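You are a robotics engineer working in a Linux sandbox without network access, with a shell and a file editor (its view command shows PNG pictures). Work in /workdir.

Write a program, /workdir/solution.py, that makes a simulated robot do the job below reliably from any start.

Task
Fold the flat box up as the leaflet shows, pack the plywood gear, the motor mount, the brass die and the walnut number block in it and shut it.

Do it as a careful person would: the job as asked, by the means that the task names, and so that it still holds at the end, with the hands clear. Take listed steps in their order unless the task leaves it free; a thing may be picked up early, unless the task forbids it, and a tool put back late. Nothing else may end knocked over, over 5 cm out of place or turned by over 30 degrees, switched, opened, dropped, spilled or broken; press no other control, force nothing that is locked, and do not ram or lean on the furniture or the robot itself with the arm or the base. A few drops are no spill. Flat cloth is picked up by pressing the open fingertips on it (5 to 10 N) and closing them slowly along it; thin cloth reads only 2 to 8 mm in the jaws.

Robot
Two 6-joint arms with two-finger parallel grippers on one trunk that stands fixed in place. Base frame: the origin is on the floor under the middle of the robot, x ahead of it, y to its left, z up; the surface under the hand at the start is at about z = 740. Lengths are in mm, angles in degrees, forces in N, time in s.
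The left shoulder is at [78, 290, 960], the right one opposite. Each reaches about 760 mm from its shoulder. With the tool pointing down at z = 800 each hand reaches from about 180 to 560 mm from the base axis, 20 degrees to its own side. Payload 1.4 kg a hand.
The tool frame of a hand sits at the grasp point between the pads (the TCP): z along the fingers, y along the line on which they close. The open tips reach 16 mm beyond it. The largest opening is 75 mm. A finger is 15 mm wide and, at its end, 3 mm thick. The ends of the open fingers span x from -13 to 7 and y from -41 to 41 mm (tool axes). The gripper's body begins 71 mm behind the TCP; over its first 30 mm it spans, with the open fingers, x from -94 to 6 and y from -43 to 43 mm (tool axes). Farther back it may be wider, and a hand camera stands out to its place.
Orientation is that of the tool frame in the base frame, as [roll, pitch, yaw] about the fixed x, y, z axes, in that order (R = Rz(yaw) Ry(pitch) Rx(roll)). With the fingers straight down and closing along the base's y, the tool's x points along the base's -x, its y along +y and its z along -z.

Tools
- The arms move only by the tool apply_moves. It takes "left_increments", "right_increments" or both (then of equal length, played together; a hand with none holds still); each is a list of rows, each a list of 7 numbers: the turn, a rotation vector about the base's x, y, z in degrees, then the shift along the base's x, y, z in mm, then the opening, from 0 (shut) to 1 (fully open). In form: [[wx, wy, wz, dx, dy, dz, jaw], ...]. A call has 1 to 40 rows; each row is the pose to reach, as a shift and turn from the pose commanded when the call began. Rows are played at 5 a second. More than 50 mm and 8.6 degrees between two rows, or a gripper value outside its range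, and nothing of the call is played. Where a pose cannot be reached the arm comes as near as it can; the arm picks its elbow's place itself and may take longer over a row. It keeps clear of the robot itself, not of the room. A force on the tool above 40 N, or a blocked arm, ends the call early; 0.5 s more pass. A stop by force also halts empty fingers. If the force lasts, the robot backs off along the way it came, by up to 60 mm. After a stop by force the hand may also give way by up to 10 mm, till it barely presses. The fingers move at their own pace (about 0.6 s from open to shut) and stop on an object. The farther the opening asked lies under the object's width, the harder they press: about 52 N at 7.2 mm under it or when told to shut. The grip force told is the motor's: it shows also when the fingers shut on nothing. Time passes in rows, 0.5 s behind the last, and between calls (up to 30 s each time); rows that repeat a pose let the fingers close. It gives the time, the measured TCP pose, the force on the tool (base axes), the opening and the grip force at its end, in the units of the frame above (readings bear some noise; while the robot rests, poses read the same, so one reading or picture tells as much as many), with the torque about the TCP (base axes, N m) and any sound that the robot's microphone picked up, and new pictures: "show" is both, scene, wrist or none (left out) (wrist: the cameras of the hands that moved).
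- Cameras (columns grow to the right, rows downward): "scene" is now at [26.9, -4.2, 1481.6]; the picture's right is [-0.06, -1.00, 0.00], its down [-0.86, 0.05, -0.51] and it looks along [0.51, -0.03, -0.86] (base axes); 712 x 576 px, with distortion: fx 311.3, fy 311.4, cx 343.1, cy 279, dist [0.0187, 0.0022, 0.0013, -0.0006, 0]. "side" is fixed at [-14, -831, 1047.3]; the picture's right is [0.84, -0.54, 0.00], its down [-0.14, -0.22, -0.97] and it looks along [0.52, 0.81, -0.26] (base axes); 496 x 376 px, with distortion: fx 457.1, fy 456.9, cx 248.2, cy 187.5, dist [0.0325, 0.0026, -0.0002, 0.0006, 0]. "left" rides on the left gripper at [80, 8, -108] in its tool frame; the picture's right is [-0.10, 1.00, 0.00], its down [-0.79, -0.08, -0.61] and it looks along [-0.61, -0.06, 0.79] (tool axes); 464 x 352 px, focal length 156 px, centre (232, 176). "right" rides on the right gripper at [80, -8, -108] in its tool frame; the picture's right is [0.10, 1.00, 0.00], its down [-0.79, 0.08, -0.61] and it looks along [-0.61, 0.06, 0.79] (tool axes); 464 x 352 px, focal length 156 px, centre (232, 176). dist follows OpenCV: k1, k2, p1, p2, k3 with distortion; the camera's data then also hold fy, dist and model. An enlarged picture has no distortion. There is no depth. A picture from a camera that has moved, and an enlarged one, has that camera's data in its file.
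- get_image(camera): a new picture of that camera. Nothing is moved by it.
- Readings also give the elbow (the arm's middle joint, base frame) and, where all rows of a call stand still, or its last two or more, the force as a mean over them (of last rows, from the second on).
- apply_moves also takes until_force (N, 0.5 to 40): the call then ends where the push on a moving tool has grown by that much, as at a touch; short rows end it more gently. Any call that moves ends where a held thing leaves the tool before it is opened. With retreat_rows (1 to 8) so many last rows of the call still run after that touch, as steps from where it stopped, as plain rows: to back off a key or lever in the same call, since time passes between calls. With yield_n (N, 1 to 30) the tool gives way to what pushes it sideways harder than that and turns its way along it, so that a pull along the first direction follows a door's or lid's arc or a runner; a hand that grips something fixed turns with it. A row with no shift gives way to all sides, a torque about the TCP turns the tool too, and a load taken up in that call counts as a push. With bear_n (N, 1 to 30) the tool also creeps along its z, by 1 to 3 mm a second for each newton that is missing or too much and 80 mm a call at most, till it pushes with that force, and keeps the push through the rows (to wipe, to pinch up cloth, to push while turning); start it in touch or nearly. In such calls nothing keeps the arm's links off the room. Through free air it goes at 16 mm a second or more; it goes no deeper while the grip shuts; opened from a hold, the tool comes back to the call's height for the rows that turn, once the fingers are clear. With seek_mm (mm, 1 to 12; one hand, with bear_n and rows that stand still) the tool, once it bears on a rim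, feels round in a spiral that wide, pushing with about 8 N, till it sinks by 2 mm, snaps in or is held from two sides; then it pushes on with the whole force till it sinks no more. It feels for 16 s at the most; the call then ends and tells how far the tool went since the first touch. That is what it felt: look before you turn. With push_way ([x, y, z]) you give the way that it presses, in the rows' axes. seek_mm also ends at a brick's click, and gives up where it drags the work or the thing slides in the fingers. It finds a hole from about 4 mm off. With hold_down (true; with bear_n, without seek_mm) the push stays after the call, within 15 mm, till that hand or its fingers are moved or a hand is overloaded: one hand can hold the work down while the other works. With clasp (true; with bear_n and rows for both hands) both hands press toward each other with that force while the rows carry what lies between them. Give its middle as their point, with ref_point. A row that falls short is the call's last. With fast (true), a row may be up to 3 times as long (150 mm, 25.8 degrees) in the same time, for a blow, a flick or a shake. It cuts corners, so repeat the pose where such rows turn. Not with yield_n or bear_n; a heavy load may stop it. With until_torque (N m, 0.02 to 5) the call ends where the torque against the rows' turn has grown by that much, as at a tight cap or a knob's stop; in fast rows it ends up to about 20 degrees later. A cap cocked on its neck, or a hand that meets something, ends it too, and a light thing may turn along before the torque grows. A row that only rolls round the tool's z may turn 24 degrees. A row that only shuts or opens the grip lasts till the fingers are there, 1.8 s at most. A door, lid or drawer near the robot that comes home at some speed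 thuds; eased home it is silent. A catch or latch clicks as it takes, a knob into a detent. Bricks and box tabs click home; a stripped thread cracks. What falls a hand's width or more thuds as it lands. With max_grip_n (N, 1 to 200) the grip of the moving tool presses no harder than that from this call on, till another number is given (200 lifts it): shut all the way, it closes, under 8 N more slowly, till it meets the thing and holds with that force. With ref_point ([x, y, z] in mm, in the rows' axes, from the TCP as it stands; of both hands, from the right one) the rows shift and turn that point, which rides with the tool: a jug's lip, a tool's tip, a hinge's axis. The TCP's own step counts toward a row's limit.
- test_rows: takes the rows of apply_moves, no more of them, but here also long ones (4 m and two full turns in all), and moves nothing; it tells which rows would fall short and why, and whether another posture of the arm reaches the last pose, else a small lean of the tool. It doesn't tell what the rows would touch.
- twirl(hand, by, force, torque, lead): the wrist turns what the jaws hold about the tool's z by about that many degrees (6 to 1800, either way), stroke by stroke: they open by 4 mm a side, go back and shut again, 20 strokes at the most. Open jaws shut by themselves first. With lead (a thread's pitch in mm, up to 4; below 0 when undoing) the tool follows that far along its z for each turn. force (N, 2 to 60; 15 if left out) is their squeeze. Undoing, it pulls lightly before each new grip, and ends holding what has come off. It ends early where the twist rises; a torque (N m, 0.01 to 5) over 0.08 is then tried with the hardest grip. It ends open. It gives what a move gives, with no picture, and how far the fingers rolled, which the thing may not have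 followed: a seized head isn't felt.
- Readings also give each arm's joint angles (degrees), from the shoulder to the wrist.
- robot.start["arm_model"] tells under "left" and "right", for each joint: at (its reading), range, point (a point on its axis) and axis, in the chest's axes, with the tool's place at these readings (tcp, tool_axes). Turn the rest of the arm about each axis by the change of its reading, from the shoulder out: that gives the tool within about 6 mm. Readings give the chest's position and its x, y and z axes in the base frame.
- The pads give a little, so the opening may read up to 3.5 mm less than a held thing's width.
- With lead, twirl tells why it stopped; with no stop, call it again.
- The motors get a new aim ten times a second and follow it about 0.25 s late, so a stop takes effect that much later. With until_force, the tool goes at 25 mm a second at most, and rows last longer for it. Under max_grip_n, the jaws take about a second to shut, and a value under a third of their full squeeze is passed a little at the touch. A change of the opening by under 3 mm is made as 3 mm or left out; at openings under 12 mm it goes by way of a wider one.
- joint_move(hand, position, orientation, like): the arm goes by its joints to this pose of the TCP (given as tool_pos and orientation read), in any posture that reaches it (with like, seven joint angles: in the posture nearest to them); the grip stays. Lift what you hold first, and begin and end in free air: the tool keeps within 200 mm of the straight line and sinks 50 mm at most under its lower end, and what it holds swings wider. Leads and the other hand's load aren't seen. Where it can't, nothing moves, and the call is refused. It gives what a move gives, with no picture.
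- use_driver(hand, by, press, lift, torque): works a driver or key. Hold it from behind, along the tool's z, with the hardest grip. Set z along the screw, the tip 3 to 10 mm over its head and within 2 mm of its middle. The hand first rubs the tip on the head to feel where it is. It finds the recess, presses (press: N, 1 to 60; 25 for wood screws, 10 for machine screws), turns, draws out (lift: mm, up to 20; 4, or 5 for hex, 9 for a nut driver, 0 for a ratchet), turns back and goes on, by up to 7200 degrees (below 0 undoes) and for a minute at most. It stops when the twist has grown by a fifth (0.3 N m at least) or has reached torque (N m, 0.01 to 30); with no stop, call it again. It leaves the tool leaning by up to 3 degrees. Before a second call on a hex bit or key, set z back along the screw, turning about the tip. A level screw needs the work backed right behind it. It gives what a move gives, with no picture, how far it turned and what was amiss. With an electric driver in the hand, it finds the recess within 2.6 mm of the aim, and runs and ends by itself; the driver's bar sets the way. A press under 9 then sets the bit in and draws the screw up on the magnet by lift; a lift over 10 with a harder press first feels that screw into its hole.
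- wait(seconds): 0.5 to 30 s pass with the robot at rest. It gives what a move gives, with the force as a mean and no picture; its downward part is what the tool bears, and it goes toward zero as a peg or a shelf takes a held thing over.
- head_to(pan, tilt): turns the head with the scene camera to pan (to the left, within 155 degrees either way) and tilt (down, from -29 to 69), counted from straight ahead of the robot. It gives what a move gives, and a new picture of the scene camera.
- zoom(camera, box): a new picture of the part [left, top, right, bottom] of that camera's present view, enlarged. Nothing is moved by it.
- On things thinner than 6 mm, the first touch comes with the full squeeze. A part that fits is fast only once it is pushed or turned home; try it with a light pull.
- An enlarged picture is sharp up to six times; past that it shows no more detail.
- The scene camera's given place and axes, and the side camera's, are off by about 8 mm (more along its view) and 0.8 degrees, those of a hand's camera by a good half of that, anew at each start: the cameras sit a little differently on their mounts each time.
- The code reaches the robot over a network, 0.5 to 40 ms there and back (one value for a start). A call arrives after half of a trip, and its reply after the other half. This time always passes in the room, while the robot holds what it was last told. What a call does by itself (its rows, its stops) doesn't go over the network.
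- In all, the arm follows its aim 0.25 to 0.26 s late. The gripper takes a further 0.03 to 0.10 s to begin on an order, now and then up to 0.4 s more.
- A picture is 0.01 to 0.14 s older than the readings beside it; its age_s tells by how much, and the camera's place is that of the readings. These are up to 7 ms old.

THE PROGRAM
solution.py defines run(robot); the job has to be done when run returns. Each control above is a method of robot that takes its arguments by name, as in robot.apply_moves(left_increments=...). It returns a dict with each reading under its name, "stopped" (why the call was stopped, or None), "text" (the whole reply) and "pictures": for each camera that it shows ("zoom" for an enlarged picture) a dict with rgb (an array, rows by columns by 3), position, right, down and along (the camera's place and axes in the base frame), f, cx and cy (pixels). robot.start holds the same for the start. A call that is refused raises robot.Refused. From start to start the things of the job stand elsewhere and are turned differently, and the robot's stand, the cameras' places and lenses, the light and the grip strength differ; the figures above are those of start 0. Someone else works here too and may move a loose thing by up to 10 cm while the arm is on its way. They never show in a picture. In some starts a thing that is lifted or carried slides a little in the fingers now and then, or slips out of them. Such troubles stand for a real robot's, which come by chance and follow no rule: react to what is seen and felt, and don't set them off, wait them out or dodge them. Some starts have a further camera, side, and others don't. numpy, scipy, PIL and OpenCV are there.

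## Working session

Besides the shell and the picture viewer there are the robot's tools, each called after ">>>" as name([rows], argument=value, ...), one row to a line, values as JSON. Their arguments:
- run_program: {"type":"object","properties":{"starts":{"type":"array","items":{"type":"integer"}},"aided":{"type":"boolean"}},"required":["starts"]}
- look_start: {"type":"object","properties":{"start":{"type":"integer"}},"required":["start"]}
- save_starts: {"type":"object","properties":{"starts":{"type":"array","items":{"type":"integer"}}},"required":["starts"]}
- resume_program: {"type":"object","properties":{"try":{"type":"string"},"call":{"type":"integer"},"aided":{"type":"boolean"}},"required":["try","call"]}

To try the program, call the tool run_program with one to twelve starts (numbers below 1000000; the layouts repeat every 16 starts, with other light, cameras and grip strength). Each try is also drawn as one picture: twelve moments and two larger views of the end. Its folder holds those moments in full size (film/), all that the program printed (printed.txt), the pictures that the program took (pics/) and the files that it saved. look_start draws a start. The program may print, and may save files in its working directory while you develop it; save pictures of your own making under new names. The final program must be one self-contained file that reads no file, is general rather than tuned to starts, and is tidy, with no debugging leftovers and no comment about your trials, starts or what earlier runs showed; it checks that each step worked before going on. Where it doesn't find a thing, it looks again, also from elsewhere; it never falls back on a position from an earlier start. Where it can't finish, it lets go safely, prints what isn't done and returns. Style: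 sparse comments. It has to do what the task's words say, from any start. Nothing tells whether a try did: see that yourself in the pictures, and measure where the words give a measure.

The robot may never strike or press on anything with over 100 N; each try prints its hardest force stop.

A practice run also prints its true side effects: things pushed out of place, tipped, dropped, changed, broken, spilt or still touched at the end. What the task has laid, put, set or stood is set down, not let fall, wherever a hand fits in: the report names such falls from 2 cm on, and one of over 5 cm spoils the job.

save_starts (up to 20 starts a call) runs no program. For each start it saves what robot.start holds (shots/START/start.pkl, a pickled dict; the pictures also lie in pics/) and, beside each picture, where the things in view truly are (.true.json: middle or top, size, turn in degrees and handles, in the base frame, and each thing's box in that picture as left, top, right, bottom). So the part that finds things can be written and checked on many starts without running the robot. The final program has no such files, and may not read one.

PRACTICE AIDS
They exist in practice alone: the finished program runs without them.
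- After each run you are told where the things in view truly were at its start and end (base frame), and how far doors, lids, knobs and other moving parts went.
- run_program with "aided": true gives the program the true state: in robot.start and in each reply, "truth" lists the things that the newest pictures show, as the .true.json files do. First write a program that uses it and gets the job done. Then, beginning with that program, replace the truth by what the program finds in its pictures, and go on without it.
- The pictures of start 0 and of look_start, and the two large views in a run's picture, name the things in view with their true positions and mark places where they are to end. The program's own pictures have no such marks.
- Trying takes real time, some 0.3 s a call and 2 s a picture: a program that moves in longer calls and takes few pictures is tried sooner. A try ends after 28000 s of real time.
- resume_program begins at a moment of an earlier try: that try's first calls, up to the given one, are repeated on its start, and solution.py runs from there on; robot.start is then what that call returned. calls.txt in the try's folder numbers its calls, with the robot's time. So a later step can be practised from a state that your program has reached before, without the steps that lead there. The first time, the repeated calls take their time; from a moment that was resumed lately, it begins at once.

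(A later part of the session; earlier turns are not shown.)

```bash
cd /workdir/dev; cat motion.py plan.py
```

```text
MOST_LEAN = 7.5


class Trouble(Exception):
    pass


class Stopped(Trouble):
    pass


def blend(A, B, t):
    return pose(rot(rotvec(B[:3, :3] @ A[:3, :3].T) * t) @ A[:3, :3], A[:3, 3] * (1 - t) + B[:3, 3] * t)


def strides(A, B, mm, degrees):
    return max(np.linalg.norm(B[:3, 3] - A[:3, 3]) / mm, np.linalg.norm(rotvec(B[:3, :3] @ A[:3, :3].T)) / degrees)


def line(A, B, mm=30.0, degrees=6.0):
    n = max(1, int(np.ceil(strides(A, B, mm, degrees))))
    return [blend(A, B, (i + 1) / n) for i in range(n)]


def measured_pose(reading, side):
    return pose(Rotation.from_euler('xyz', reading[side + '_orientation'], degrees=True).as_matrix(), reading[side + '_tool_pos'])


class Arm:
    """Keeps the commanded pose and learns how far each joint trails it through friction."""

    def __init__(self, side, belief, reading):
        self.side, self.belief = side, belief
        self.read(reading)
        self.restart()
        self.command = measured_pose(reading, side)
        self.weights = np.array([np.diag([2.0, 60.0, 4.0])] * 6)
        self.sums = np.array([W @ (band, slope, 0) for W, band, slope in
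                              zip(self.weights, (0.3, 1.3, 1.1, 1.1, 0.8, 0.7), (0, 0.12, 0.2, 0, 0, 0))])

    def read(self, reading):
        self.q = np.delete(np.array(reading[self.side + '_joint angles'], float), 2)
        self.width = reading[self.side + '_gripper_width']

    def restart(self):
        self.aim, self.way, self.jaw = self.q.copy(), np.zeros(6), min(self.width / 75, 1)
        self.push, self.load = np.zeros(3), np.zeros(6)

    def lag(self):
        return self.q - ik(self.side, self.command)[0]

    def features(self, q, way):
        return np.c_[-way, -way * joint_loads(self.side, q), np.ones(6)]

    def expected_lag(self, q, way):
        return (self.features(q, way) * np.linalg.solve(self.weights, self.sums[..., None])[..., 0]).sum(1)

    def learn(self, moved):
        for j, (f, lag) in enumerate(zip(self.features(self.q, self.way), self.lag())):
            if moved[j]:
                self.weights[j] += 4 * np.outer(f, f)
                self.sums[j] += 4 * f * lag

    def tool(self):
        return true_tool(self.side, self.belief[self.side], self.q, self.lag())

    def aimed(self):
        return true_tool(self.side, self.belief[self.side], self.aim, -self.way)

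    def joints(self, T, way=np.zeros(6)):
        q = ik(self.side, T)[0]
        for _ in range(3):
            q = ik(self.side, T @ inv(true_tool(self.side, self.belief[self.side], q, -way)) @ fk(self.side, q))[0]
        return q

    def insist(self, goal, limit):
        """Leans harder toward a pose, up to this force. Gives how far the fingertips are from it."""
        give = compliance(self.side, self.aim)[:, :3]
        error = apply(goal, TIP) - apply(self.tool(), TIP)
        distance = np.linalg.norm(error)
        softness = 1000 * (give.T * STIFFNESS) @ np.radians(give) + 0.7 * np.eye(3)
        self.load[:3] += np.linalg.solve(softness, error) * max(1 - 1.5 / distance, 0)
        self.load /= max(1, np.linalg.norm(self.load) / limit, np.abs(give @ self.load[:3]).max() / MOST_LEAN)
        return distance

    def commands(self, path, pushes):
        """For each true pose, what to command so that the tips get there despite friction, and push as asked."""
        commands, self.run = [], np.zeros(6)
        for T, push in zip(path, pushes):
            change = self.joints(T, self.way) - self.aim
            way = np.where(np.abs(change) > 0.08, np.sign(change), self.way)
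            self.run = np.where(way == self.way, self.run, 0) + np.abs(change)
            self.way, self.aim, self.push = way, self.joints(T, way), push
            lean = compliance(self.side, self.aim) @ (self.load + np.r_[push, 0, 0, 0])
            q = self.aim - self.expected_lag(self.aim, way) + lean / max(1, np.abs(lean).max() / MOST_LEAN)
            q = np.clip(q, Q_LOW + 1.5, Q_HIGH - 1.5)
            q[2] = max(q[2], FORE_BEND + 3)
            commands.append(fk(self.side, q))
        return commands


class Rig:
    """The robot, with poses given and told as they truly are."""
    carried = None

    def __init__(self, robot):
        self.robot = robot
        self.white = {name: white_point(robot.start['pictures'][name], grey_pixels(name, robot.start['pictures'][name]))
                      for name in ('scene', 'left', 'right')}
        self.belief = Belief(np.zeros(3))
        self.arms = {side: Arm(side, self.belief, robot.start) for side in SIGN}
        self.reply = robot.start

    def view(self, name, picture):
        view = View(picture, self.white[name])
        view.name = name
        if name in SIGN:
            view.q, view.lag = self.arms[name].q, self.arms[name].lag()
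        view.T = self.belief.camera(view, self.belief[name])
        return view

    def picture(self, name):
        return self.view(name, self.robot.get_image(camera=name)['pictures'][name])

    def zoomed(self, name, box):
        return self.view(name, self.robot.zoom(camera=name, box=[int(b) for b in box])['pictures']['zoom'])

    def play(self, paths, jaws=None, pushes=None, free=False, **options):
        """Runs true tool poses, five a second. A jaw is one opening or one for each pose."""
        count = max(len(path) for path in paths.values())
        padded = lambda items: list(items) + [items[-1]] * (count - len(items))
        steps = {}
        for side, path in paths.items():
            arm = self.arms[side]
            openings = padded(np.atleast_1d((jaws or {}).get(side, arm.jaw)))
            forces = padded(np.atleast_2d((pushes or {}).get(side, np.zeros(3))))
            steps[side] = list(zip(arm.commands(padded(path), forces), openings))
        for _ in range(12):
            steps = self.send(self.short_rows(steps), options)
            if not steps:
                break
        if free:
            for side in paths:
                self.arms[side].learn(self.arms[side].run > 2.5)

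    def short_rows(self, steps):
        rows = {side: [(self.arms[side].command, None)] for side in steps}
        for step in zip(*steps.values()):
            last = [items[-1][0] for items in rows.values()]
            n = max(1, int(np.ceil(max(strides(A, B, 48, 8.3) for A, (B, _) in zip(last, step)))))
            for items, A, (B, jaw) in zip(rows.values(), last, step):
                items += [(blend(A, B, (k + 1) / n), jaw) for k in range(n)]
        return {side: items[1:] for side, items in rows.items()}

    def send(self, rows, options):
        """Plays as many rows as fit in a call and gives those that are left. Card that yields between the jaws
        is reported as lost; that only interrupts a move, unless a part is being carried."""
        arguments, done = {}, 40
        for side, items in rows.items():
            arm = self.arms[side]
            R, p = arm.command[:3, :3], arm.command[:3, 3]
            arguments[side + '_increments'] = [np.r_[rotvec(T[:3, :3] @ R.T), T[:3, 3] - p, jaw].tolist() for T, jaw in items[:done]]
            arm.command, arm.jaw = items[:done][-1]
        self.reply = self.robot.apply_moves(**arguments, **options)
        for arm in self.arms.values():
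            arm.read(self.reply)
        stop = self.reply['stopped']
        if not stop:
            return {side: items[done:] for side, items in rows.items() if items[done:]}
        wanted = {side: rows.get(side) or [(arm.command, arm.jaw)] for side, arm in self.arms.items()}
        for side, arm in self.arms.items():
            arm.command = measured_pose(self.reply, side)
        if self.carried or 'left the tool' not in stop:
            for arm in self.arms.values():
                arm.restart()
            raise Stopped(stop)
        done, count = int(re.search(r'\d+', stop + '1').group()) - 1, max(map(len, wanted.values()))
        return {side: (items + items[-1:] * count)[min(done, count - 1):count] for side, items in wanted.items()}

    def settle(self, side, T, tolerance=1.0, tries=2):
        arm = self.arms[side]
        for _ in range(tries):
            if strides(arm.tool(), T, tolerance, 2.0) < 1:
                break
            arm.aim = arm.q.copy()
            self.play({side: [T, T]})


PANEL_BOUNDS = {name: (outline(name, -CARD / 2).min(0), outline(name, CARD / 2).max(0)) for name in PANELS}
PARKS = [vec(a, b, c, d, 90, 0) for a in (-5, -25, -45, -70) for b, c, d in ((5, 95, 65), (-20, 90, 70))]


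def table_slack(balls, part=np.s_[:]):
    """Clearance beyond what is needed, in mm, as in the two below."""
    height = balls[..., 2] - RADII[part] - TABLE_Z
    return np.where(IS_TIP[part], 8 * (height + 2.5), np.where(IS_FINGER[part], 4 * height, height - 10)).min(-1)


def box_slack(balls, panels, touched=(), part=np.s_[:], keen=4):
    slack = 99
    for name, T in panels.items():
        gap = block_gap(seen_from(T, balls), *PANEL_BOUNDS[name]) - RADII[part]
        near = 99 if name in touched else keen * (gap - 0.5)
        slack = np.minimum(slack, np.where(IS_FINGER[part], near, gap - 5).min(-1))
    return slack


def shapes_of(angles, changes):
    """Each panel's poses in the box's frame, for a list of changes to the angles."""
    states = [panel_poses(np.eye(4), {**angles, **change}) for change in changes]
    return {name: np.array([state[name] for state in states]) for name in PANELS}


class Stroke:
    """Ways of doing one thing with one hand, in the box's frame: tool poses [way, step], and for
    each step the opening, the downward push and the box's shape. Ways that foul the box are dropped."""

    def __init__(self, T, opening, shapes, press=0.0, touched=(), cost=0.0):
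        self.opening, self.press = (np.broadcast_to(a, T.shape[1]).astype(float) for a in (opening, press))
        self.shapes = shapes
        balls = hand_balls(T, self.opening)
        slack = np.minimum(table_slack(balls + FLOOR_Z * UP, HAND), box_slack(balls, shapes, touched, HAND)).min(1)
        keep = slack > 0
        self.T, self.slack, self.cost = T[keep], slack[keep], np.broadcast_to(cost, len(T))[keep]


class Way:
    def __init__(self, stroke, side, index, score, q, balls):
        self.side, self.score, self.q, self.balls = side, score, q, balls
        self.T, self.opening, self.pushes = stroke.T[index], stroke.opening, -np.outer(stroke.press, UP)


class Room:
    """What stands round the box, as blocks (pose, low corner, high corner)."""

    def __init__(self):
        self.blocks = {}

    def slack(self, balls, touched=()):
        slack = np.minimum(trunk_gap(balls) - 14, table_slack(balls))
        for name, (T, low, high) in self.blocks.items():
            gap = block_gap(seen_from(T, balls), low, high) - RADII
            near = 99 if name in touched else 2 * (gap - 3)
            slack = np.minimum(slack, np.where(IS_FINGER, near, gap - 10).min(-1))
        return slack

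    def box_gap(self, panels):
        """How far the box stays from the trunk and from what stands round it."""
        points = np.concatenate([apply(T, RIMS[name][0][::3]) for name, T in panels.items()])
        gaps = [block_gap(seen_from(T, points), low, high).min() for T, low, high in self.blocks.values()]
        return min(gaps + [block_gap(points, *TRUNK).min()])

    def ways(self, stroke, box, sides=tuple(SIGN), tried=30, touched=()):
        """A stroke's possible ways with the box at this pose, the best first."""
        found = []
        for side in sides:
            q = many_ik(side, box @ stroke.T)
            room = 2 * (joint_room(q).min(1) - 5)
            room[np.abs(np.diff(q, axis=1)).max((1, 2), initial=0) > 100] = -1
            slack = np.minimum(room, stroke.slack)
            bonus = 0.1 * np.minimum(room, 40) - stroke.cost - np.maximum(80 - q[..., 2].min(1), 0) / 8
            order = np.argsort(-np.minimum(slack, 12) - bonus)
            order = order[slack[order] > 0]
            if len(order) > tried:
                order = order[np.r_[np.arange(tried // 3), np.linspace(tried // 3, len(order) - 1, tried - tried // 3).astype(int)]]
            balls = arm_balls(side, q[order], stroke.opening)
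            slack = np.minimum(slack[order], self.slack(balls, touched).min(1))
            order, balls, slack = order[slack > 0], balls[slack > 0], slack[slack > 0]
            slack = np.minimum(slack, box_slack(seen_from(box, balls[..., ~HAND, :]), stroke.shapes, (), ~HAND).min(1))
            if stroke.press.any():
                driven = q[order] + deflection(side, q[order], -np.outer(stroke.press, UP))
                slack = np.minimum(slack, trunk_gap(arm_balls(side, driven, stroke.opening)).min(1) - 12)
                slack = np.minimum(slack, 2 * (joint_room(driven).min(1) - 3))
            found += [Way(stroke, side, i, min(s, 12) + bonus[i], q[i], b) for i, s, b in zip(order, slack, balls) if s > 0]
        return sorted(found, key=lambda way: -way.score)

    def pair(self, work, hold, box):
        """The best way of working together with a way of holding by the other hand."""
        ways, best = self.ways(work, box), None
        holds = self.ways(hold, box, {OTHER[way.side] for way in ways}, 60)
        for way in ways:
            others = [h for h in holds if h.side != way.side]
            if not others or best and way.score + others[0].score < best[0]:
                continue
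            pressed = np.array([h.balls[-1] for h in others])
            gaps = arms_gap(pressed[:, None], way.balls[None, ::2]).min(1) - 24
            for other, gap in zip(others, gaps):
                score = way.score + other.score + min(gap - 25, 0) / 2
                if gap > 0 and (not best or score > best[0]):
                    best = score, way, other
        return best

    def route(self, side, start, goal, opening, other, boxes, load=None):
        """Joint angles to pass through on a free way from start to goal, or None."""
        def slack(q):
            balls = arm_balls(side, q, opening)
            spare = np.minimum(np.minimum(self.slack(balls), box_slack(balls, boxes, keen=0.7)) - 9, arms_gap(balls, other) - 16)
            spare = np.minimum(spare, 2 * (balls[..., IS_TIP, 2].min(-1) - TABLE_Z - 25))
            return np.minimum(spare, 4 * (joint_room(q) - 3))

        ends = np.minimum(slack(np.array([start, goal])) - 3, 0)

        def free(a, b):
            q = np.linspace(a, b, int(np.abs(b - a).max() / 2) + 2)
            near_start, near_goal = (np.abs(q - end).max(1) < 12 for end in (start, goal))
            return (slack(q) >= np.minimum(ends[0] * near_start, ends[1] * near_goal)).all()

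        if free(start, goal):
            return [goal]
        rng = np.random.default_rng(0)
        raised = [many_ik(side, lifted(fk(side, q), (0, 0, z))) for q in (start, goal) for z in (40, 90)]
        around = [end + rng.normal(0, 1, (25, 6)) * (12, 12, 15, 20, 15, 20) for end in (start, goal, (start + goal) / 2)]
        stops = np.concatenate([raised, PARKS, *around])
        stops = stops[slack(stops) > 4]
        length = lambda a, b: np.abs((a - b) * (1.3, 1.3, 1, 0.7, 0.6, 0.4)).max()
        stops = sorted(stops, key=lambda q: length(start, q) + length(q, goal))[:40]
        firsts, lasts = [], []
        for q in stops:
            first, last = free(start, q), free(q, goal)
            if first and last:
                return [q, goal]
            firsts += [q] * int(first)
            lasts += [q] * int(last)
        for a, b in sorted(((a, b) for a in firsts for b in lasts), key=lambda ab: length(start, ab[0]) + length(*ab) + length(ab[1], goal))[:80]:
            if free(a, b):
                return [a, b, goal]


def leanings(most, count, seed=0):
    """Orientations with the fingers within so many degrees of straight down, and their tilts."""
    rng = np.random.default_rng(seed)
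    tilt, toward, yaw = most * rng.random(count) ** 0.7, rng.uniform(0, 360, count), rng.uniform(0, 360, count)
    return turns(2, toward) @ turns(1, tilt) @ turns(2, yaw - toward) @ DOWN, tilt


class Mover(Rig):
    """Brings the hands to where they work, round whatever is in the way."""

    def __init__(self, robot):
        super().__init__(robot)
        self.room = Room()

    def balls(self, side):
        arm = self.arms[side]
        return arm_balls(side, many_ik(side, arm.aimed()), 75 * arm.jaw)

    def try_go(self, side, goal, opening):
        arm = self.arms[side]
        start = many_ik(side, arm.aimed())
        stops = self.room.route(side, start, goal, max(opening, 75 * arm.jaw), self.balls(OTHER[side]), self.belief.panels())
        if stops is None:
            return False
        path = []
        for a, b in zip([start] + stops, stops):
            n = int(np.abs((b - a) * (1.2, 1.2, 1, 0.8, 0.8, 0.7)).max() / 5.5) + 1
            path += [fk(side, q) for q in np.linspace(a, b, n + 1)[1:]]
        self.play({side: path + path[-1:]}, {side: opening / 75}, free=True)
        return True

    def park(self, side, clear_of=None):
        for q in PARKS:
            balls = arm_balls(side, q, 75)
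            spare = min(self.room.slack(balls), box_slack(balls, self.belief.panels()))
            if spare > 15 and (clear_of is None or arms_gap(balls, clear_of).min() > 35):
                if self.try_go(side, q, 75 * self.arms[side].jaw):
                    return
        raise Trouble('the %s arm has nowhere to go' % side)

    def make_room(self, way):
        if arms_gap(self.balls(OTHER[way.side]), way.balls).min() < 30:
            self.park(OTHER[way.side], way.balls)

    def go(self, way):
        if not self.try_go(way.side, way.q[0], way.opening[0]):
            self.park(OTHER[way.side], way.balls)
            if not self.try_go(way.side, way.q[0], way.opening[0]):
                raise Trouble('there is no free way for the %s hand' % way.side)

    def follow(self, side, T, opening=None, pushes=None, mm=14.0, **options):
        """Passes through these poses from where the hand is, in short rows."""
        arm = self.arms[side]
        T = np.reshape(T, (-1, 4, 4))
        opening = np.broadcast_to(75 * arm.jaw if opening is None else opening, len(T))
        pushes = np.broadcast_to(np.zeros(3) if pushes is None else pushes, (len(T), 3))
        path, jaws, forces, last = [], [], [], (arm.aimed(), 75 * arm.jaw, arm.push)
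        for step in zip(T, opening, pushes):
            part = line(last[0], step[0], mm, 7)
            path += part
            jaws += list(np.linspace(last[1], step[1], len(part) + 1)[1:] / 75)
            forces += list(np.linspace(last[2], step[2], len(part) + 1)[1:])
            last = step
        self.play({side: path}, {side: np.clip(jaws, 0, 1)}, {side: forces}, **options)

    def force(self, side, goal, opening, limit=27, lag=7, tries=4):
        """Goes to a pose against a load, leaning harder while the hand falls behind. Gives by how much it still does."""
        for _ in range(tries):
            self.follow(side, goal, opening, mm=10)
            behind = self.arms[side].insist(goal, limit)
            if behind < lag:
                break
        return behind

    def relax(self, side):
        arm = self.arms[side]
        arm.load = np.zeros(6)
        self.play({side: [arm.tool()] * 2})
```

```bash
cd /workdir/dev; cat fold.py
```

```text
FLAP_LENGTH = {'side+': 50.5, 'side-': 50.5, 'wing+': 42.6, 'wing-': 42.6, 'flap': 42.3, 'top': 56.5}
FLAP_SPAN = {'side+': (-55, 55), 'side-': (-55, 55), 'wing+': (-250, -198), 'wing-': (198, 250), 'flap': (-50, 50),
             'top': (-44, 44), 'front': (-16, 16), 'back': (-36, 36)}


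def crease_frame(angles, name):
    """In the box's frame: x along the crease, y outward over the flat panel, z up from its parent."""
    parent, point, out, _ = PANELS[name]
    return panel_poses(np.eye(4), angles)[parent] @ pose(np.c_[np.cross(vec(*out, 0), UP), vec(*out, 0), UP], (*point, 0))


def sprung(angle):
    """Where a crease comes to rest after being bent that far."""
    return max(0.55 * (angle - 9), 0)


def rim(name, angle):
    return (rx(angle) @ vec(0, FLAP_LENGTH[name], -CARD / 2))[1:] - (0, CARD / 2)


def fork_stroke(angles, name, rows, changes, touched):
    """The jaws work across a crease. Rows: the inner fingertip's place and height, the hand's inward roll,
    the opening and the downward push."""
    inner, z, roll, opening, press = np.array(rows, float).T[:5]
    along, flip, pitch = np.array([(along, flip, pitch) for along in np.linspace(*FLAP_SPAN[name], 5) for flip in (0, 180)
                                   for pitch in (-24, -12, 0, 12, 24)], float).T[..., None]
    R = turns(0, roll) @ turns(1, pitch) @ turns(2, flip) @ DOWN
    zero = np.zeros(R.shape[:2])
    pin = np.stack([along + zero, inner + zero, CARD / 2 + z + 2.5 * np.maximum(np.sin(np.radians(roll)), 0) + zero], -1)
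    middle = np.stack([zero, opening / 2 + zero, 5.5 * np.abs(np.sin(np.radians(pitch))) + zero], -1)
    T = crease_frame(angles, name) @ tip_poses(R, pin + (turns(0, roll) @ middle[..., None])[..., 0])
    cost = np.abs(pitch[:, 0]) / 3 + np.abs(along[:, 0] - np.mean(FLAP_SPAN[name])) / 40
    return Stroke(T, opening, shapes_of(angles, changes), press, touched, cost)


def flap_stroke(angles, name, rows):
    """A fork stroke whose rows end with the flap's angle."""
    return fork_stroke(angles, name, rows, [{name: row[-1]} for row in rows], (name, PANELS[name][0], 'inner'))


def landing(pin, wide, roll, press, angle, high):
    return ([(pin, z, roll, wide, 0, angle) for z in (max(high + 20, 42), 7, 3, 0)]
            + [(pin, 0, roll, wide, press * k, angle) for k in (0.5, 1)])


def prise_stroke(angles, name, most=46):
    """One finger pins the card at the crease, the other grips the flap's edge, and the hand rolls it up."""
    start = angles[name]
    edge = rim(name, start)
    if name == 'top':
        angles = {**angles, 'front_ear+': 110, 'front_ear-': 110}  # they give way to the finger's back
    rows = landing(-8, edge[0] + 12, -3.2, 18, start, edge[1])
    wide = edge[0] + 3
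    for roll in np.r_[-3.4, -3.4, -1.5, -1.5, np.linspace(2, most, int(most / 6.5) + 1), [most] * 4]:
        rows.append((-4, 0, roll, wide, 18, start + 1.06 * (roll + 3.4)))
    rest = sprung(rows[-1][-1])
    loose = min(FLAP_LENGTH[name] + 22, 75)
    rows += [(-4, 0, most, loose - 6, 14, rest), (-4, 0, most - 6, loose, 6, rest), (-7, 8, most - 12, loose, 0, rest),
             (-8, 26, most / 2, loose, 0, rest), (-8, rim(name, rest)[1] + 26, most / 3, loose, 0, rest)]
    return flap_stroke(angles, name, rows)


def bend_stroke(angles, name, most=34):
    """The jaws close on a raised flap and bend it inward as far as it goes."""
    start = angles[name]
    edge = rim(name, start)
    rows = landing(-20, edge[0] + 27, -3, 16, start, edge[1])
    for angle in np.linspace(start, 90 + most, 11):
        roll = np.interp(angle, (start + 15, 90 + most), (-3, most))
        rows.append((-18, 0, roll, (rx(-roll) @ vec(0, *(rim(name, angle) + (18, 0))))[1] - 2, 16, angle))
    rows += [(-11, 0, most, 9, 8, angle), (-3.5, 0, most, 0, 5, angle), (-3.5, 0, most, 0, 5, angle)]
    rows += [(-3.5, 0, most * 0.75, 22, 8, 105), (-5, 0, most * 0.4, 30, 6, 85), (-12, 8, 6, 34, 0, 85), (-15, 68, 6, 34, 0, 85)]
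    return flap_stroke(angles, name, rows)


def carry_stroke(angles, name, roll):
    """The jaws take a standing wall; the four middle rows ride with the box."""
    start, held = angles[name], 90 + roll
    y, z = 24 * np.cos(np.radians(held)), 24 * np.sin(np.radians(held))
    top = rim(name, start)[0]
    wide = abs(top - y) + 36
    apart = (min(y, top) - 18, wide)
    rows = [(apart[0], 74, roll, wide, 0, start), (apart[0], z - wide / 2 * np.sin(np.radians(roll)), roll, wide, 0, start)]
    rows += [(y, z, roll, 0, 0, held)] * 5
    return flap_stroke(angles, name, rows + rows[1::-1])


def on_inner_wall(front, fold, distance):
    """A point of the rolled wall, this far from its top crease, which takes the first 90 degrees of the fold."""
    return sum(length * rx(angle)[1:, 1] for length, angle in ((51, front), (7, front + min(fold, 90)), (distance - 7, front + fold)))


def roll_rows(f, g):
    """A fingertip gets under the raised edge, lifts the front wall, folds the rest over the ears, and the jaws pinch the two walls.
    Rows: that fingertip's place and height, the hand's roll, the opening, the front wall's angle and the fold."""
    y, z = on_inner_wall(f, g, 56)
    under = max(y - z + 7, on_inner_wall(f, g, 33)[0])
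    rows = [(y + 30, 75, -50, 0, f, g), (y + 12, 22, -50, 0, f, g), (y + 5, 3, -50, 0, f, g), (under, 3, -50, 0, f, g)]
    rising = [(f + (90 - f) * k, g + more, roll, opening) for k, more, roll, opening in (
        (0.14, 8, -50, 0), (0.3, 13, -45, 0), (0.48, 14, -38, 8), (0.66, 14, -30, 20), (0.84, 14, -24, 32), (1, 18, -22, 42))]
    for front, fold, roll, opening in rising + [(90, 68, -22, 46), (90, 86, -22, 43), (90, 100, -22, 40)]:
        slope = front + fold
        tip = on_inner_wall(front, fold, 35) - np.interp(slope, (110, 170), (4, 1.4)) * rx(slope)[1:, 2] - (0, CARD / 2)
        rows.append((*tip, roll, opening, front, fold))
    return rows + [(y, z, roll, opening, 90, fold) for y, z, roll, opening, fold in (
        (-24, 56, -22, 29, 90), (-15, 59, -22, 19, 85), (-15, 54, -18, 19, 100), (-15, 48, -12, 19, 125), (-15, 40, -5, 19, 145),
        (-15, 28, 0, 19, 160), (-14, 12, 2, 19, 170), (-10, 8, 4, 15.5, 178), (-8, 8, 4, 12.2, 180), (-19, 20, 0, 31, 180), (-19, 80, 0, 31, 180))]


def roll_strokes(angles):
    rows = roll_rows(angles['front'], angles['top'] + angles['inner'])
    changes = [{'front': f, 'top': min(g, 90), 'inner': max(g - 90, 0)} for *_, f, g in rows]
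    work = fork_stroke(angles, 'front', [(*row[:4], 0) for row in rows], changes, ('front', 'top', 'inner', 'front_ear+', 'front_ear-'))
    return work, hold_stroke(work, (-50, -40), (-25, 40), press=20)


def against(panel, name, spot, R, sign):
    """Poses of the shut fingers as they touch a panel with their tips over a spot, pushing along its normal
    times sign; and where on the panel they touch."""
    local = np.swapaxes(panel[..., :3, :3], -1, -2) @ R
    points = SHUT_FINGERS @ np.swapaxes(local, -1, -2)
    low, high = PANEL_BOUNDS[name]
    flat = points[..., :2] + spot[..., None, :]
    depth = np.where(((flat > low[:2] - 1) & (flat < high[:2] + 1)).all(-1), sign * points[..., 2], -9)
    share = np.exp(depth - depth.max(-1, keepdims=True))
    tip = np.concatenate([np.broadcast_to(spot, depth.shape[:-1] + (2,)), -sign * (depth.max(-1, keepdims=True) + CARD / 2)], -1)
    return panel @ tip_poses(local, tip), (flat * share[..., None]).sum(-2) / share.sum(-1)[..., None]


def hover(T, height=78):
    return lifted(T, np.maximum(height - T[..., 2, 3] - 16 * T[..., 2, 2], 30)[..., None] * UP)


def sweep_stroke(angles, name, spots, changes, back, badness, follow=(0,), tilt=50, away=None):
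    """The shut fingers push a panel from behind through these changes of the angles, and leave it as it springs back."""
    shapes = shapes_of(angles, [changes[0]] * 2 + changes + [back] * 3)
    panel, rng = shapes[name], np.random.default_rng(1)
    R = leanings(tilt, 1000)[0]
    spot, share = np.array(spots, float)[rng.integers(len(spots), size=len(R))], rng.choice(follow, len(R))
    turned = np.cumsum([vec(0, 0, 0)] + [rotvec(b[:3, :3] @ a[:3, :3].T) for a, b in zip(panel, panel[1:])], 0)
    turned -= turned[2:-3].mean(0)
    along = Rotation.from_rotvec(np.radians(share[:, None, None] * turned).reshape(-1, 3)).as_matrix()
    T, touch = against(panel, name, spot[:, None], along.reshape(len(R), -1, 3, 3) @ R[:, None], 1)
    for i, off in ((0, 8), (1, 8), (-2, 6), (-1, 6)):
        T[:, i] = lifted(T[:, i], -off * panel[i, :3, 2])
    T[:, [0, -1]] = lifted(T[:, [0, -1]], away) if away else hover(T[:, [0, -1]], 90)
    cost = badness(touch[:, 2:-3]) + 6 * (1 + R[:, 2, 2])
    return Stroke(T[cost < 20], 0, shapes, 0, (name,), cost[cost < 20])


def hold_stroke(work, low, high, name='base', press=18):
    """The shut fingers pin a panel that lies on the table, clear of the box all through the work."""
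    panel = work.shapes[name][0]
    R = leanings(45, 900, 2)[0]
    T = against(panel, name, np.random.default_rng(3).uniform(low, high, (len(R), 2)), R, -1)[0]
    picks = np.linspace(0, len(work.opening) - 1, 4).astype(int)
    T = np.stack([hover(T, 90), lifted(T, 6 * UP)] + [T] * len(picks), 1)
    shapes = {key: states[np.r_[0, 0, picks]] for key, states in work.shapes.items()}
    return Stroke(T, 0, shapes, [0, 0, 0] + [press] * (len(picks) - 1), (name,), 10 * (1 + R[:, 2, 2]))


def ear_strokes(angles, name, most=155):
    """An ear is pushed low and far from its crease, or its side wall gives way first."""
    e, s = (1 if 'front' in name else -1), (1 if name[-1] == '+' else -1)
    spots = [(e * u, s * v) for u in (120, 126) for v in (98, 106, 114)]
    steps = np.linspace(angles[name], most, int((most - angles[name]) / 14) + 2)
    wall = PANELS[name][0]
    upright = np.interp(steps, (0, 70), (angles[wall], min(angles[wall] + 7, 91)))

    def badness(touch):
        lever, height = np.abs(touch[..., 0]) - 78.5, np.abs(touch[..., 1]) - 86.5
        lean = ((0.45 * steps + 5) * np.cos(np.radians(steps)) * height / lever).max(1)
        return np.maximum(lean - 8, 0) ** 2 / 8 + np.maximum(38 - lever.min(1), 0) / 2

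    work = sweep_stroke(angles, name, spots, [{name: a, wall: b} for a, b in zip(steps, upright)], {name: sprung(most) + 3}, badness, (0, 0.25, 0.5), 40)
    return work, hold_stroke(work, (-65, -65), (65, 65))


def lift_strokes(angles, last_roll):
    """The jaws take the lid's flap and draw the back wall up by it, far enough for a finger to get underneath."""
    start, most, rows, changes = angles['back'] + angles['lid'], last_roll + 28, [], []
    rest = sprung(most) + 6
    for slope, opening, away in [(start, 34, 60), (start, 34, 0), (start, 0, 0), (start, 0, 0)] + [
            (a, 0, 0) for a in (*np.linspace(start, most, 5)[1:], most, rest)] + [(rest, 34, 0), (rest, 34, 45)]:
        roll = np.interp(slope, (start, most), (start + angles['flap'] - 90, last_roll))
        changes.append({'back': 0.9 * slope, 'lid': 0.1 * slope, 'flap': 90 + roll - slope})
        tip = 51.2 * rx(0.9 * slope)[1:, 1] + 153 * rx(slope)[1:, 1] + rx(roll)[1:, 1:] @ (-opening / 2, 14 + away)
        rows.append((*tip, roll, opening, 0))
    work = fork_stroke(angles, 'back', rows, changes, ('lid', 'flap'))
    return work, hold_stroke(work, (-55, -45), (-10, 45))


def back_strokes(angles):
    changes = [{'back': back, 'lid': lid} for back, lid in np.linspace((angles['back'], angles['lid']), (91, max(angles['lid'], 14)), 7)]
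    work = sweep_stroke(angles, 'lid', [(-266, v) for v in (-25, 0, 25)], changes, {'back': 48, 'lid': angles['lid']},
                        lambda touch: np.zeros(len(touch)), (0, 0.25, 0.5), 55, (-40, 0, 0))
    return work, hold_stroke(work, (-30, -45), (25, 45))


def lid_strokes(angles):
    """One hand sweeps the lid over. The other holds the box by its front wall and then tucks the flap in."""
    back, lid, flap = angles['back'], angles['lid'], angles['flap']
    rows = [(back + (91 - back) * k, lid + max(10 - lid, 0) * k, flap, np.interp(k, (0.6, 1), (135, 110)))
            for k in (0, 0, 0, 0.25, 0.5, 0.75, 1)]
    rows += [(91, max(a, lid), flap, 90) for a in (24, 38, 52)] + [(91, 64, flap, 90)] * 3
    rows += [(91, a, tuck, 90) for a, tuck in ((64, 110), (69, 110), (74, 110), (79, 104), (79, 95), (84, 90), (90, 90), (90, 90))]
    shapes = shapes_of(angles, [dict(zip(('back', 'lid', 'flap'), row)) for row in rows])
    R, rng = leanings(55, 1200)[0], np.random.default_rng(1)
    across = rng.uniform(-30, 30, (len(R), 1))
    spots = lambda u: np.stack(np.broadcast_arrays(u, across), -1)
    T, touch = against(shapes['lid'], 'lid', spots(-132.7 - np.array(rows)[:, 3]), R[:, None], 1)
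    T[:, :2] = lifted(T[:, :2], -12 * shapes['lid'][0, :3, 2])
    T[:, 0], T[:, -1] = lifted(T[:, 0], (-35, 0, 10)), lifted(T[:, -1], 50 * UP)
    cost = np.abs(touch[:, 7:, 0] + 222.7).max(1) / 2 + 6 * (1 + R[:, 2, 2]) + np.abs(across[:, 0]) / 15
    sweep = Stroke(T[cost < 12], 0, shapes, 0, ('lid', 'flap'), cost[cost < 12])
    low = (SHUT_FINGERS[:8] @ np.swapaxes(R, -1, -2))[..., 2].min(1)
    T = tip_poses(R, np.c_[np.full(len(R), 78.5), across, 53 - low])[:, None].repeat(len(rows), 1)
    depth = np.array([28, 28, 28, 27, 16])
    T[:, 12:17], touch = against(shapes['flap'][12:17], 'flap', spots(-285.7 - depth), R[:, None], 1)
    T[:, 12] = lifted(T[:, 12], (12, 0, 0))
    for i, base, shift in ((0, 2, (10, 0, 45)), (1, 2, (0, 0, 6)), (11, 2, (22, 0, 14)), (17, 2, (12, 0, 16)), (np.s_[18:], [2], (45, 0, 45))):
        T[:, i] = lifted(T[:, base], shift)
    cost = np.abs(touch[..., 0] + 285.7 + depth).max(1) / 2 + 6 * (1 + R[:, 2, 2]) + np.abs(across[:, 0]) / 15
    press = np.where(np.abs(np.arange(len(rows)) - 6.5) < 4, 10, 0)
    return sweep, Stroke(T[cost < 12], 0, shapes, press, ('front', 'top', 'inner', 'flap'), cost[cost < 12])


class Folder(Mover):
    mishaps = 0
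    chance = np.random.default_rng(5)

    def look(self, side):
        pass

    def reach(self, way):
        """Brings the hand to a way's first pose and gives the way's poses as the box is seen from there."""
        self.make_room(way)
        self.go(way)
        self.look(way.side)
        return self.belief.box() @ way.T

    def best(self, *strokes):
        """The best way of any of these strokes, the earlier ones preferred; after a mishap, one of the next best."""
        ways = [(way.score - 3 * i, way) for i, stroke in enumerate(strokes) for way in self.room.ways(stroke, self.belief.box())]
        if not ways:
            raise Trouble('no hand can reach')
        return max(ways, key=lambda item: item[0] + self.mishaps * self.chance.uniform(0, 4))[1]

    def withdraw(self):
        """Lets go and lifts whichever hand is down at the work."""
        for side, arm in self.arms.items():
            T = arm.tool()
            if apply(T, TIP)[2] < TABLE_Z + 85:
                arm.load = np.zeros(6)
                opening = min(arm.width + 14, 75) if arm.width > 1 else 0
                self.play({side: [T] * 3}, {side: opening / 75})
                self.follow(side, [lifted(T, -15 * T[:3, 2]), hover(lifted(T, -25 * T[:3, 2]), FLOOR_Z + 95)])

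    def attempt(self, action, *arguments):
        try:
            action(*arguments)
            self.mishaps = 0
        except Stopped:
            self.mishaps += 1
            self.withdraw()
            self.look('left')

    def prise(self, name):
        angles = self.belief.angles()
        way = self.best(*[prise_stroke(angles, name, most) for most in (46, 40, 34, 28)])
        side, T, opening, pushes = way.side, self.reach(way), way.opening, way.pushes * (0.85 if self.mishaps else 1)
        self.follow(side, T[:6], opening[:6], pushes[:6], max_grip_n=200)
        self.play({side: T[6:-5]}, {side: (opening[6] - 14) / 75}, {side: pushes[6:-5]}, max_grip_n=16)
        held = self.arms[side].width > opening[6] - 11 and self.reply[side + '_grip_force'] > 3
        tell(self, side, name, 'prised %s' % held, side)
        self.follow(side, T[-5:], opening[-5:], pushes[-5:], max_grip_n=200)
        self.look(side)

    def bend(self, name, hold=6, most=52):
        way = self.best(*[bend_stroke(self.belief.angles(), name, roll) for roll in (most, most - 3)])
        side, T, opening, pushes = way.side, self.reach(way), way.opening, way.pushes
        self.follow(side, T[:-4], opening[:-4], pushes[:-4])
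        tell(self, side, name, 'bent', side)
        self.robot.wait(seconds=hold)
        self.follow(side, T[-4:], opening[-4:], pushes[-4:])
        self.look(side)

    def carry_ways(self, goal):
        box, angles = self.belief.box(), self.belief.angles()
        path = np.array([blend(box, goal, t) for t in (0, 0, 0, 0.25, 0.5, 0.75, 1, 1, 1)])
        strokes = [carry_stroke(angles, name, roll) for name in ('side+', 'side-') if angles[name] > 55 for roll in (-10, 5)]
        return sorted((way for stroke in strokes for way in self.room.ways(stroke, path)), key=lambda way: -way.score)

    def carry(self, goal):
        way = self.carry_ways(goal)[0]
        side, T = way.side, self.reach(way)
        self.follow(side, T[[0, 1, 2, 2, 2]], way.opening[[0, 1, 2, 2, 2]])
        box = self.belief.box()
        self.play({side: [B @ way.T[2] for B in line(box, goal, 12, 3) + [goal]]})
        self.follow(side, goal @ way.T[[7, 7, 8]], way.opening[7])
        self.belief.x[62:65] = *goal[:2, 3], np.degrees(np.arctan2(goal[1, 0], goal[0, 0]))
        self.belief.loosen(4, 2)
        self.look(side)

    def straighten(self, name):
        """A wall that has been pushed outward stays leaning; a pinch sets it upright again."""
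        way = self.best(carry_stroke(self.belief.angles(), name, 1))
        self.follow(way.side, self.reach(way), way.opening)
        self.look(way.side)

    def pin(self, work, hold):
        best = self.room.pair(work, hold, self.belief.box())
        if not best:
            raise Trouble('no way to hold and fold')
        _, way, holder = best
        self.follow(holder.side, self.reach(holder)[:4], 0, holder.pushes[:4])
        self.go(way)
        self.look(way.side)
        return way, holder

    def unpin(self, holder):
        T = self.arms[holder.side].aimed()
        self.follow(holder.side, [T, hover(T, FLOOR_Z + 90)], 0)

    def fold_ear(self, name):
        way, holder = self.pin(*ear_strokes(self.belief.angles(), name))
        T = self.belief.box() @ way.T
        self.follow(way.side, T[:-3], 0)
        self.robot.wait(seconds=5)
        peek(self, 'ear')
        self.follow(way.side, T[-3:], 0)
        self.unpin(holder)
        self.look(way.side)

    def lift_back(self):
        for roll in (35, 27, 20):
            strokes = lift_strokes(self.belief.angles(), roll)
            if self.room.pair(*strokes, self.belief.box()):
                break
        way, holder = self.pin(*strokes)
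        T = self.belief.box() @ way.T
        self.follow(way.side, T[:-3], way.opening[:-3], mm=20)
        self.robot.wait(seconds=2)
        peek(self, 'lifted %d' % roll, 'side')
        self.follow(way.side, T[-3:], way.opening[-3:], mm=20)
        self.unpin(holder)
        self.look(way.side)

    def sweep(self, work, hold):
        way, holder = self.pin(work, hold)
        T = self.belief.box() @ way.T
        self.follow(way.side, T[:-3], 0)
        self.robot.wait(seconds=5)
        peek(self, 'swept', 'side')
        self.follow(way.side, T[-3:], 0)
        self.unpin(holder)
        self.look(way.side)

    def shut(self):
        way, holder = self.pin(*lid_strokes(self.belief.angles()))
        side, box = way.side, self.belief.box()
        T, H = box @ way.T, box @ holder.T
        self.follow(side, T[:10], 0)
        peek(self, 'swept')
        self.force(side, T[10], 0, limit=8, lag=2.5)
        snap(self, 'ajar', (20, 0, 50), 130, cams=('side',))
        self.follow(holder.side, H[10:14], 0, mm=8)
        self.force(holder.side, H[13], 0, limit=8, lag=2.5)
        snap(self, 'tucked', (20, 0, 50), 130, cams=('side',))
        for i in (14, 15, 16):
            self.play({side: [blend(T[i - 1], T[i], 0.5), T[i]], holder.side: [blend(H[i - 1], H[i], 0.5), H[i]]})
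            self.arms[side].insist(T[i], 10)
            snap(self, str(i), (20, 0, 50), 130, cams=('side',))
        self.arms[holder.side].load[:] = 0
        self.follow(holder.side, H[17:19], 0)
        self.force(side, T[18], 0, limit=14, lag=3)
        self.follow(side, [T[19]] * 3, 0, -8 * UP)
        snap(self, 'pressed', (20, 0, 50), 130, cams=('side',))
        self.robot.wait(seconds=8)
        self.arms[side].load[:] = 0
        self.follow(side, T[19:], 0)
        self.look(side)
```

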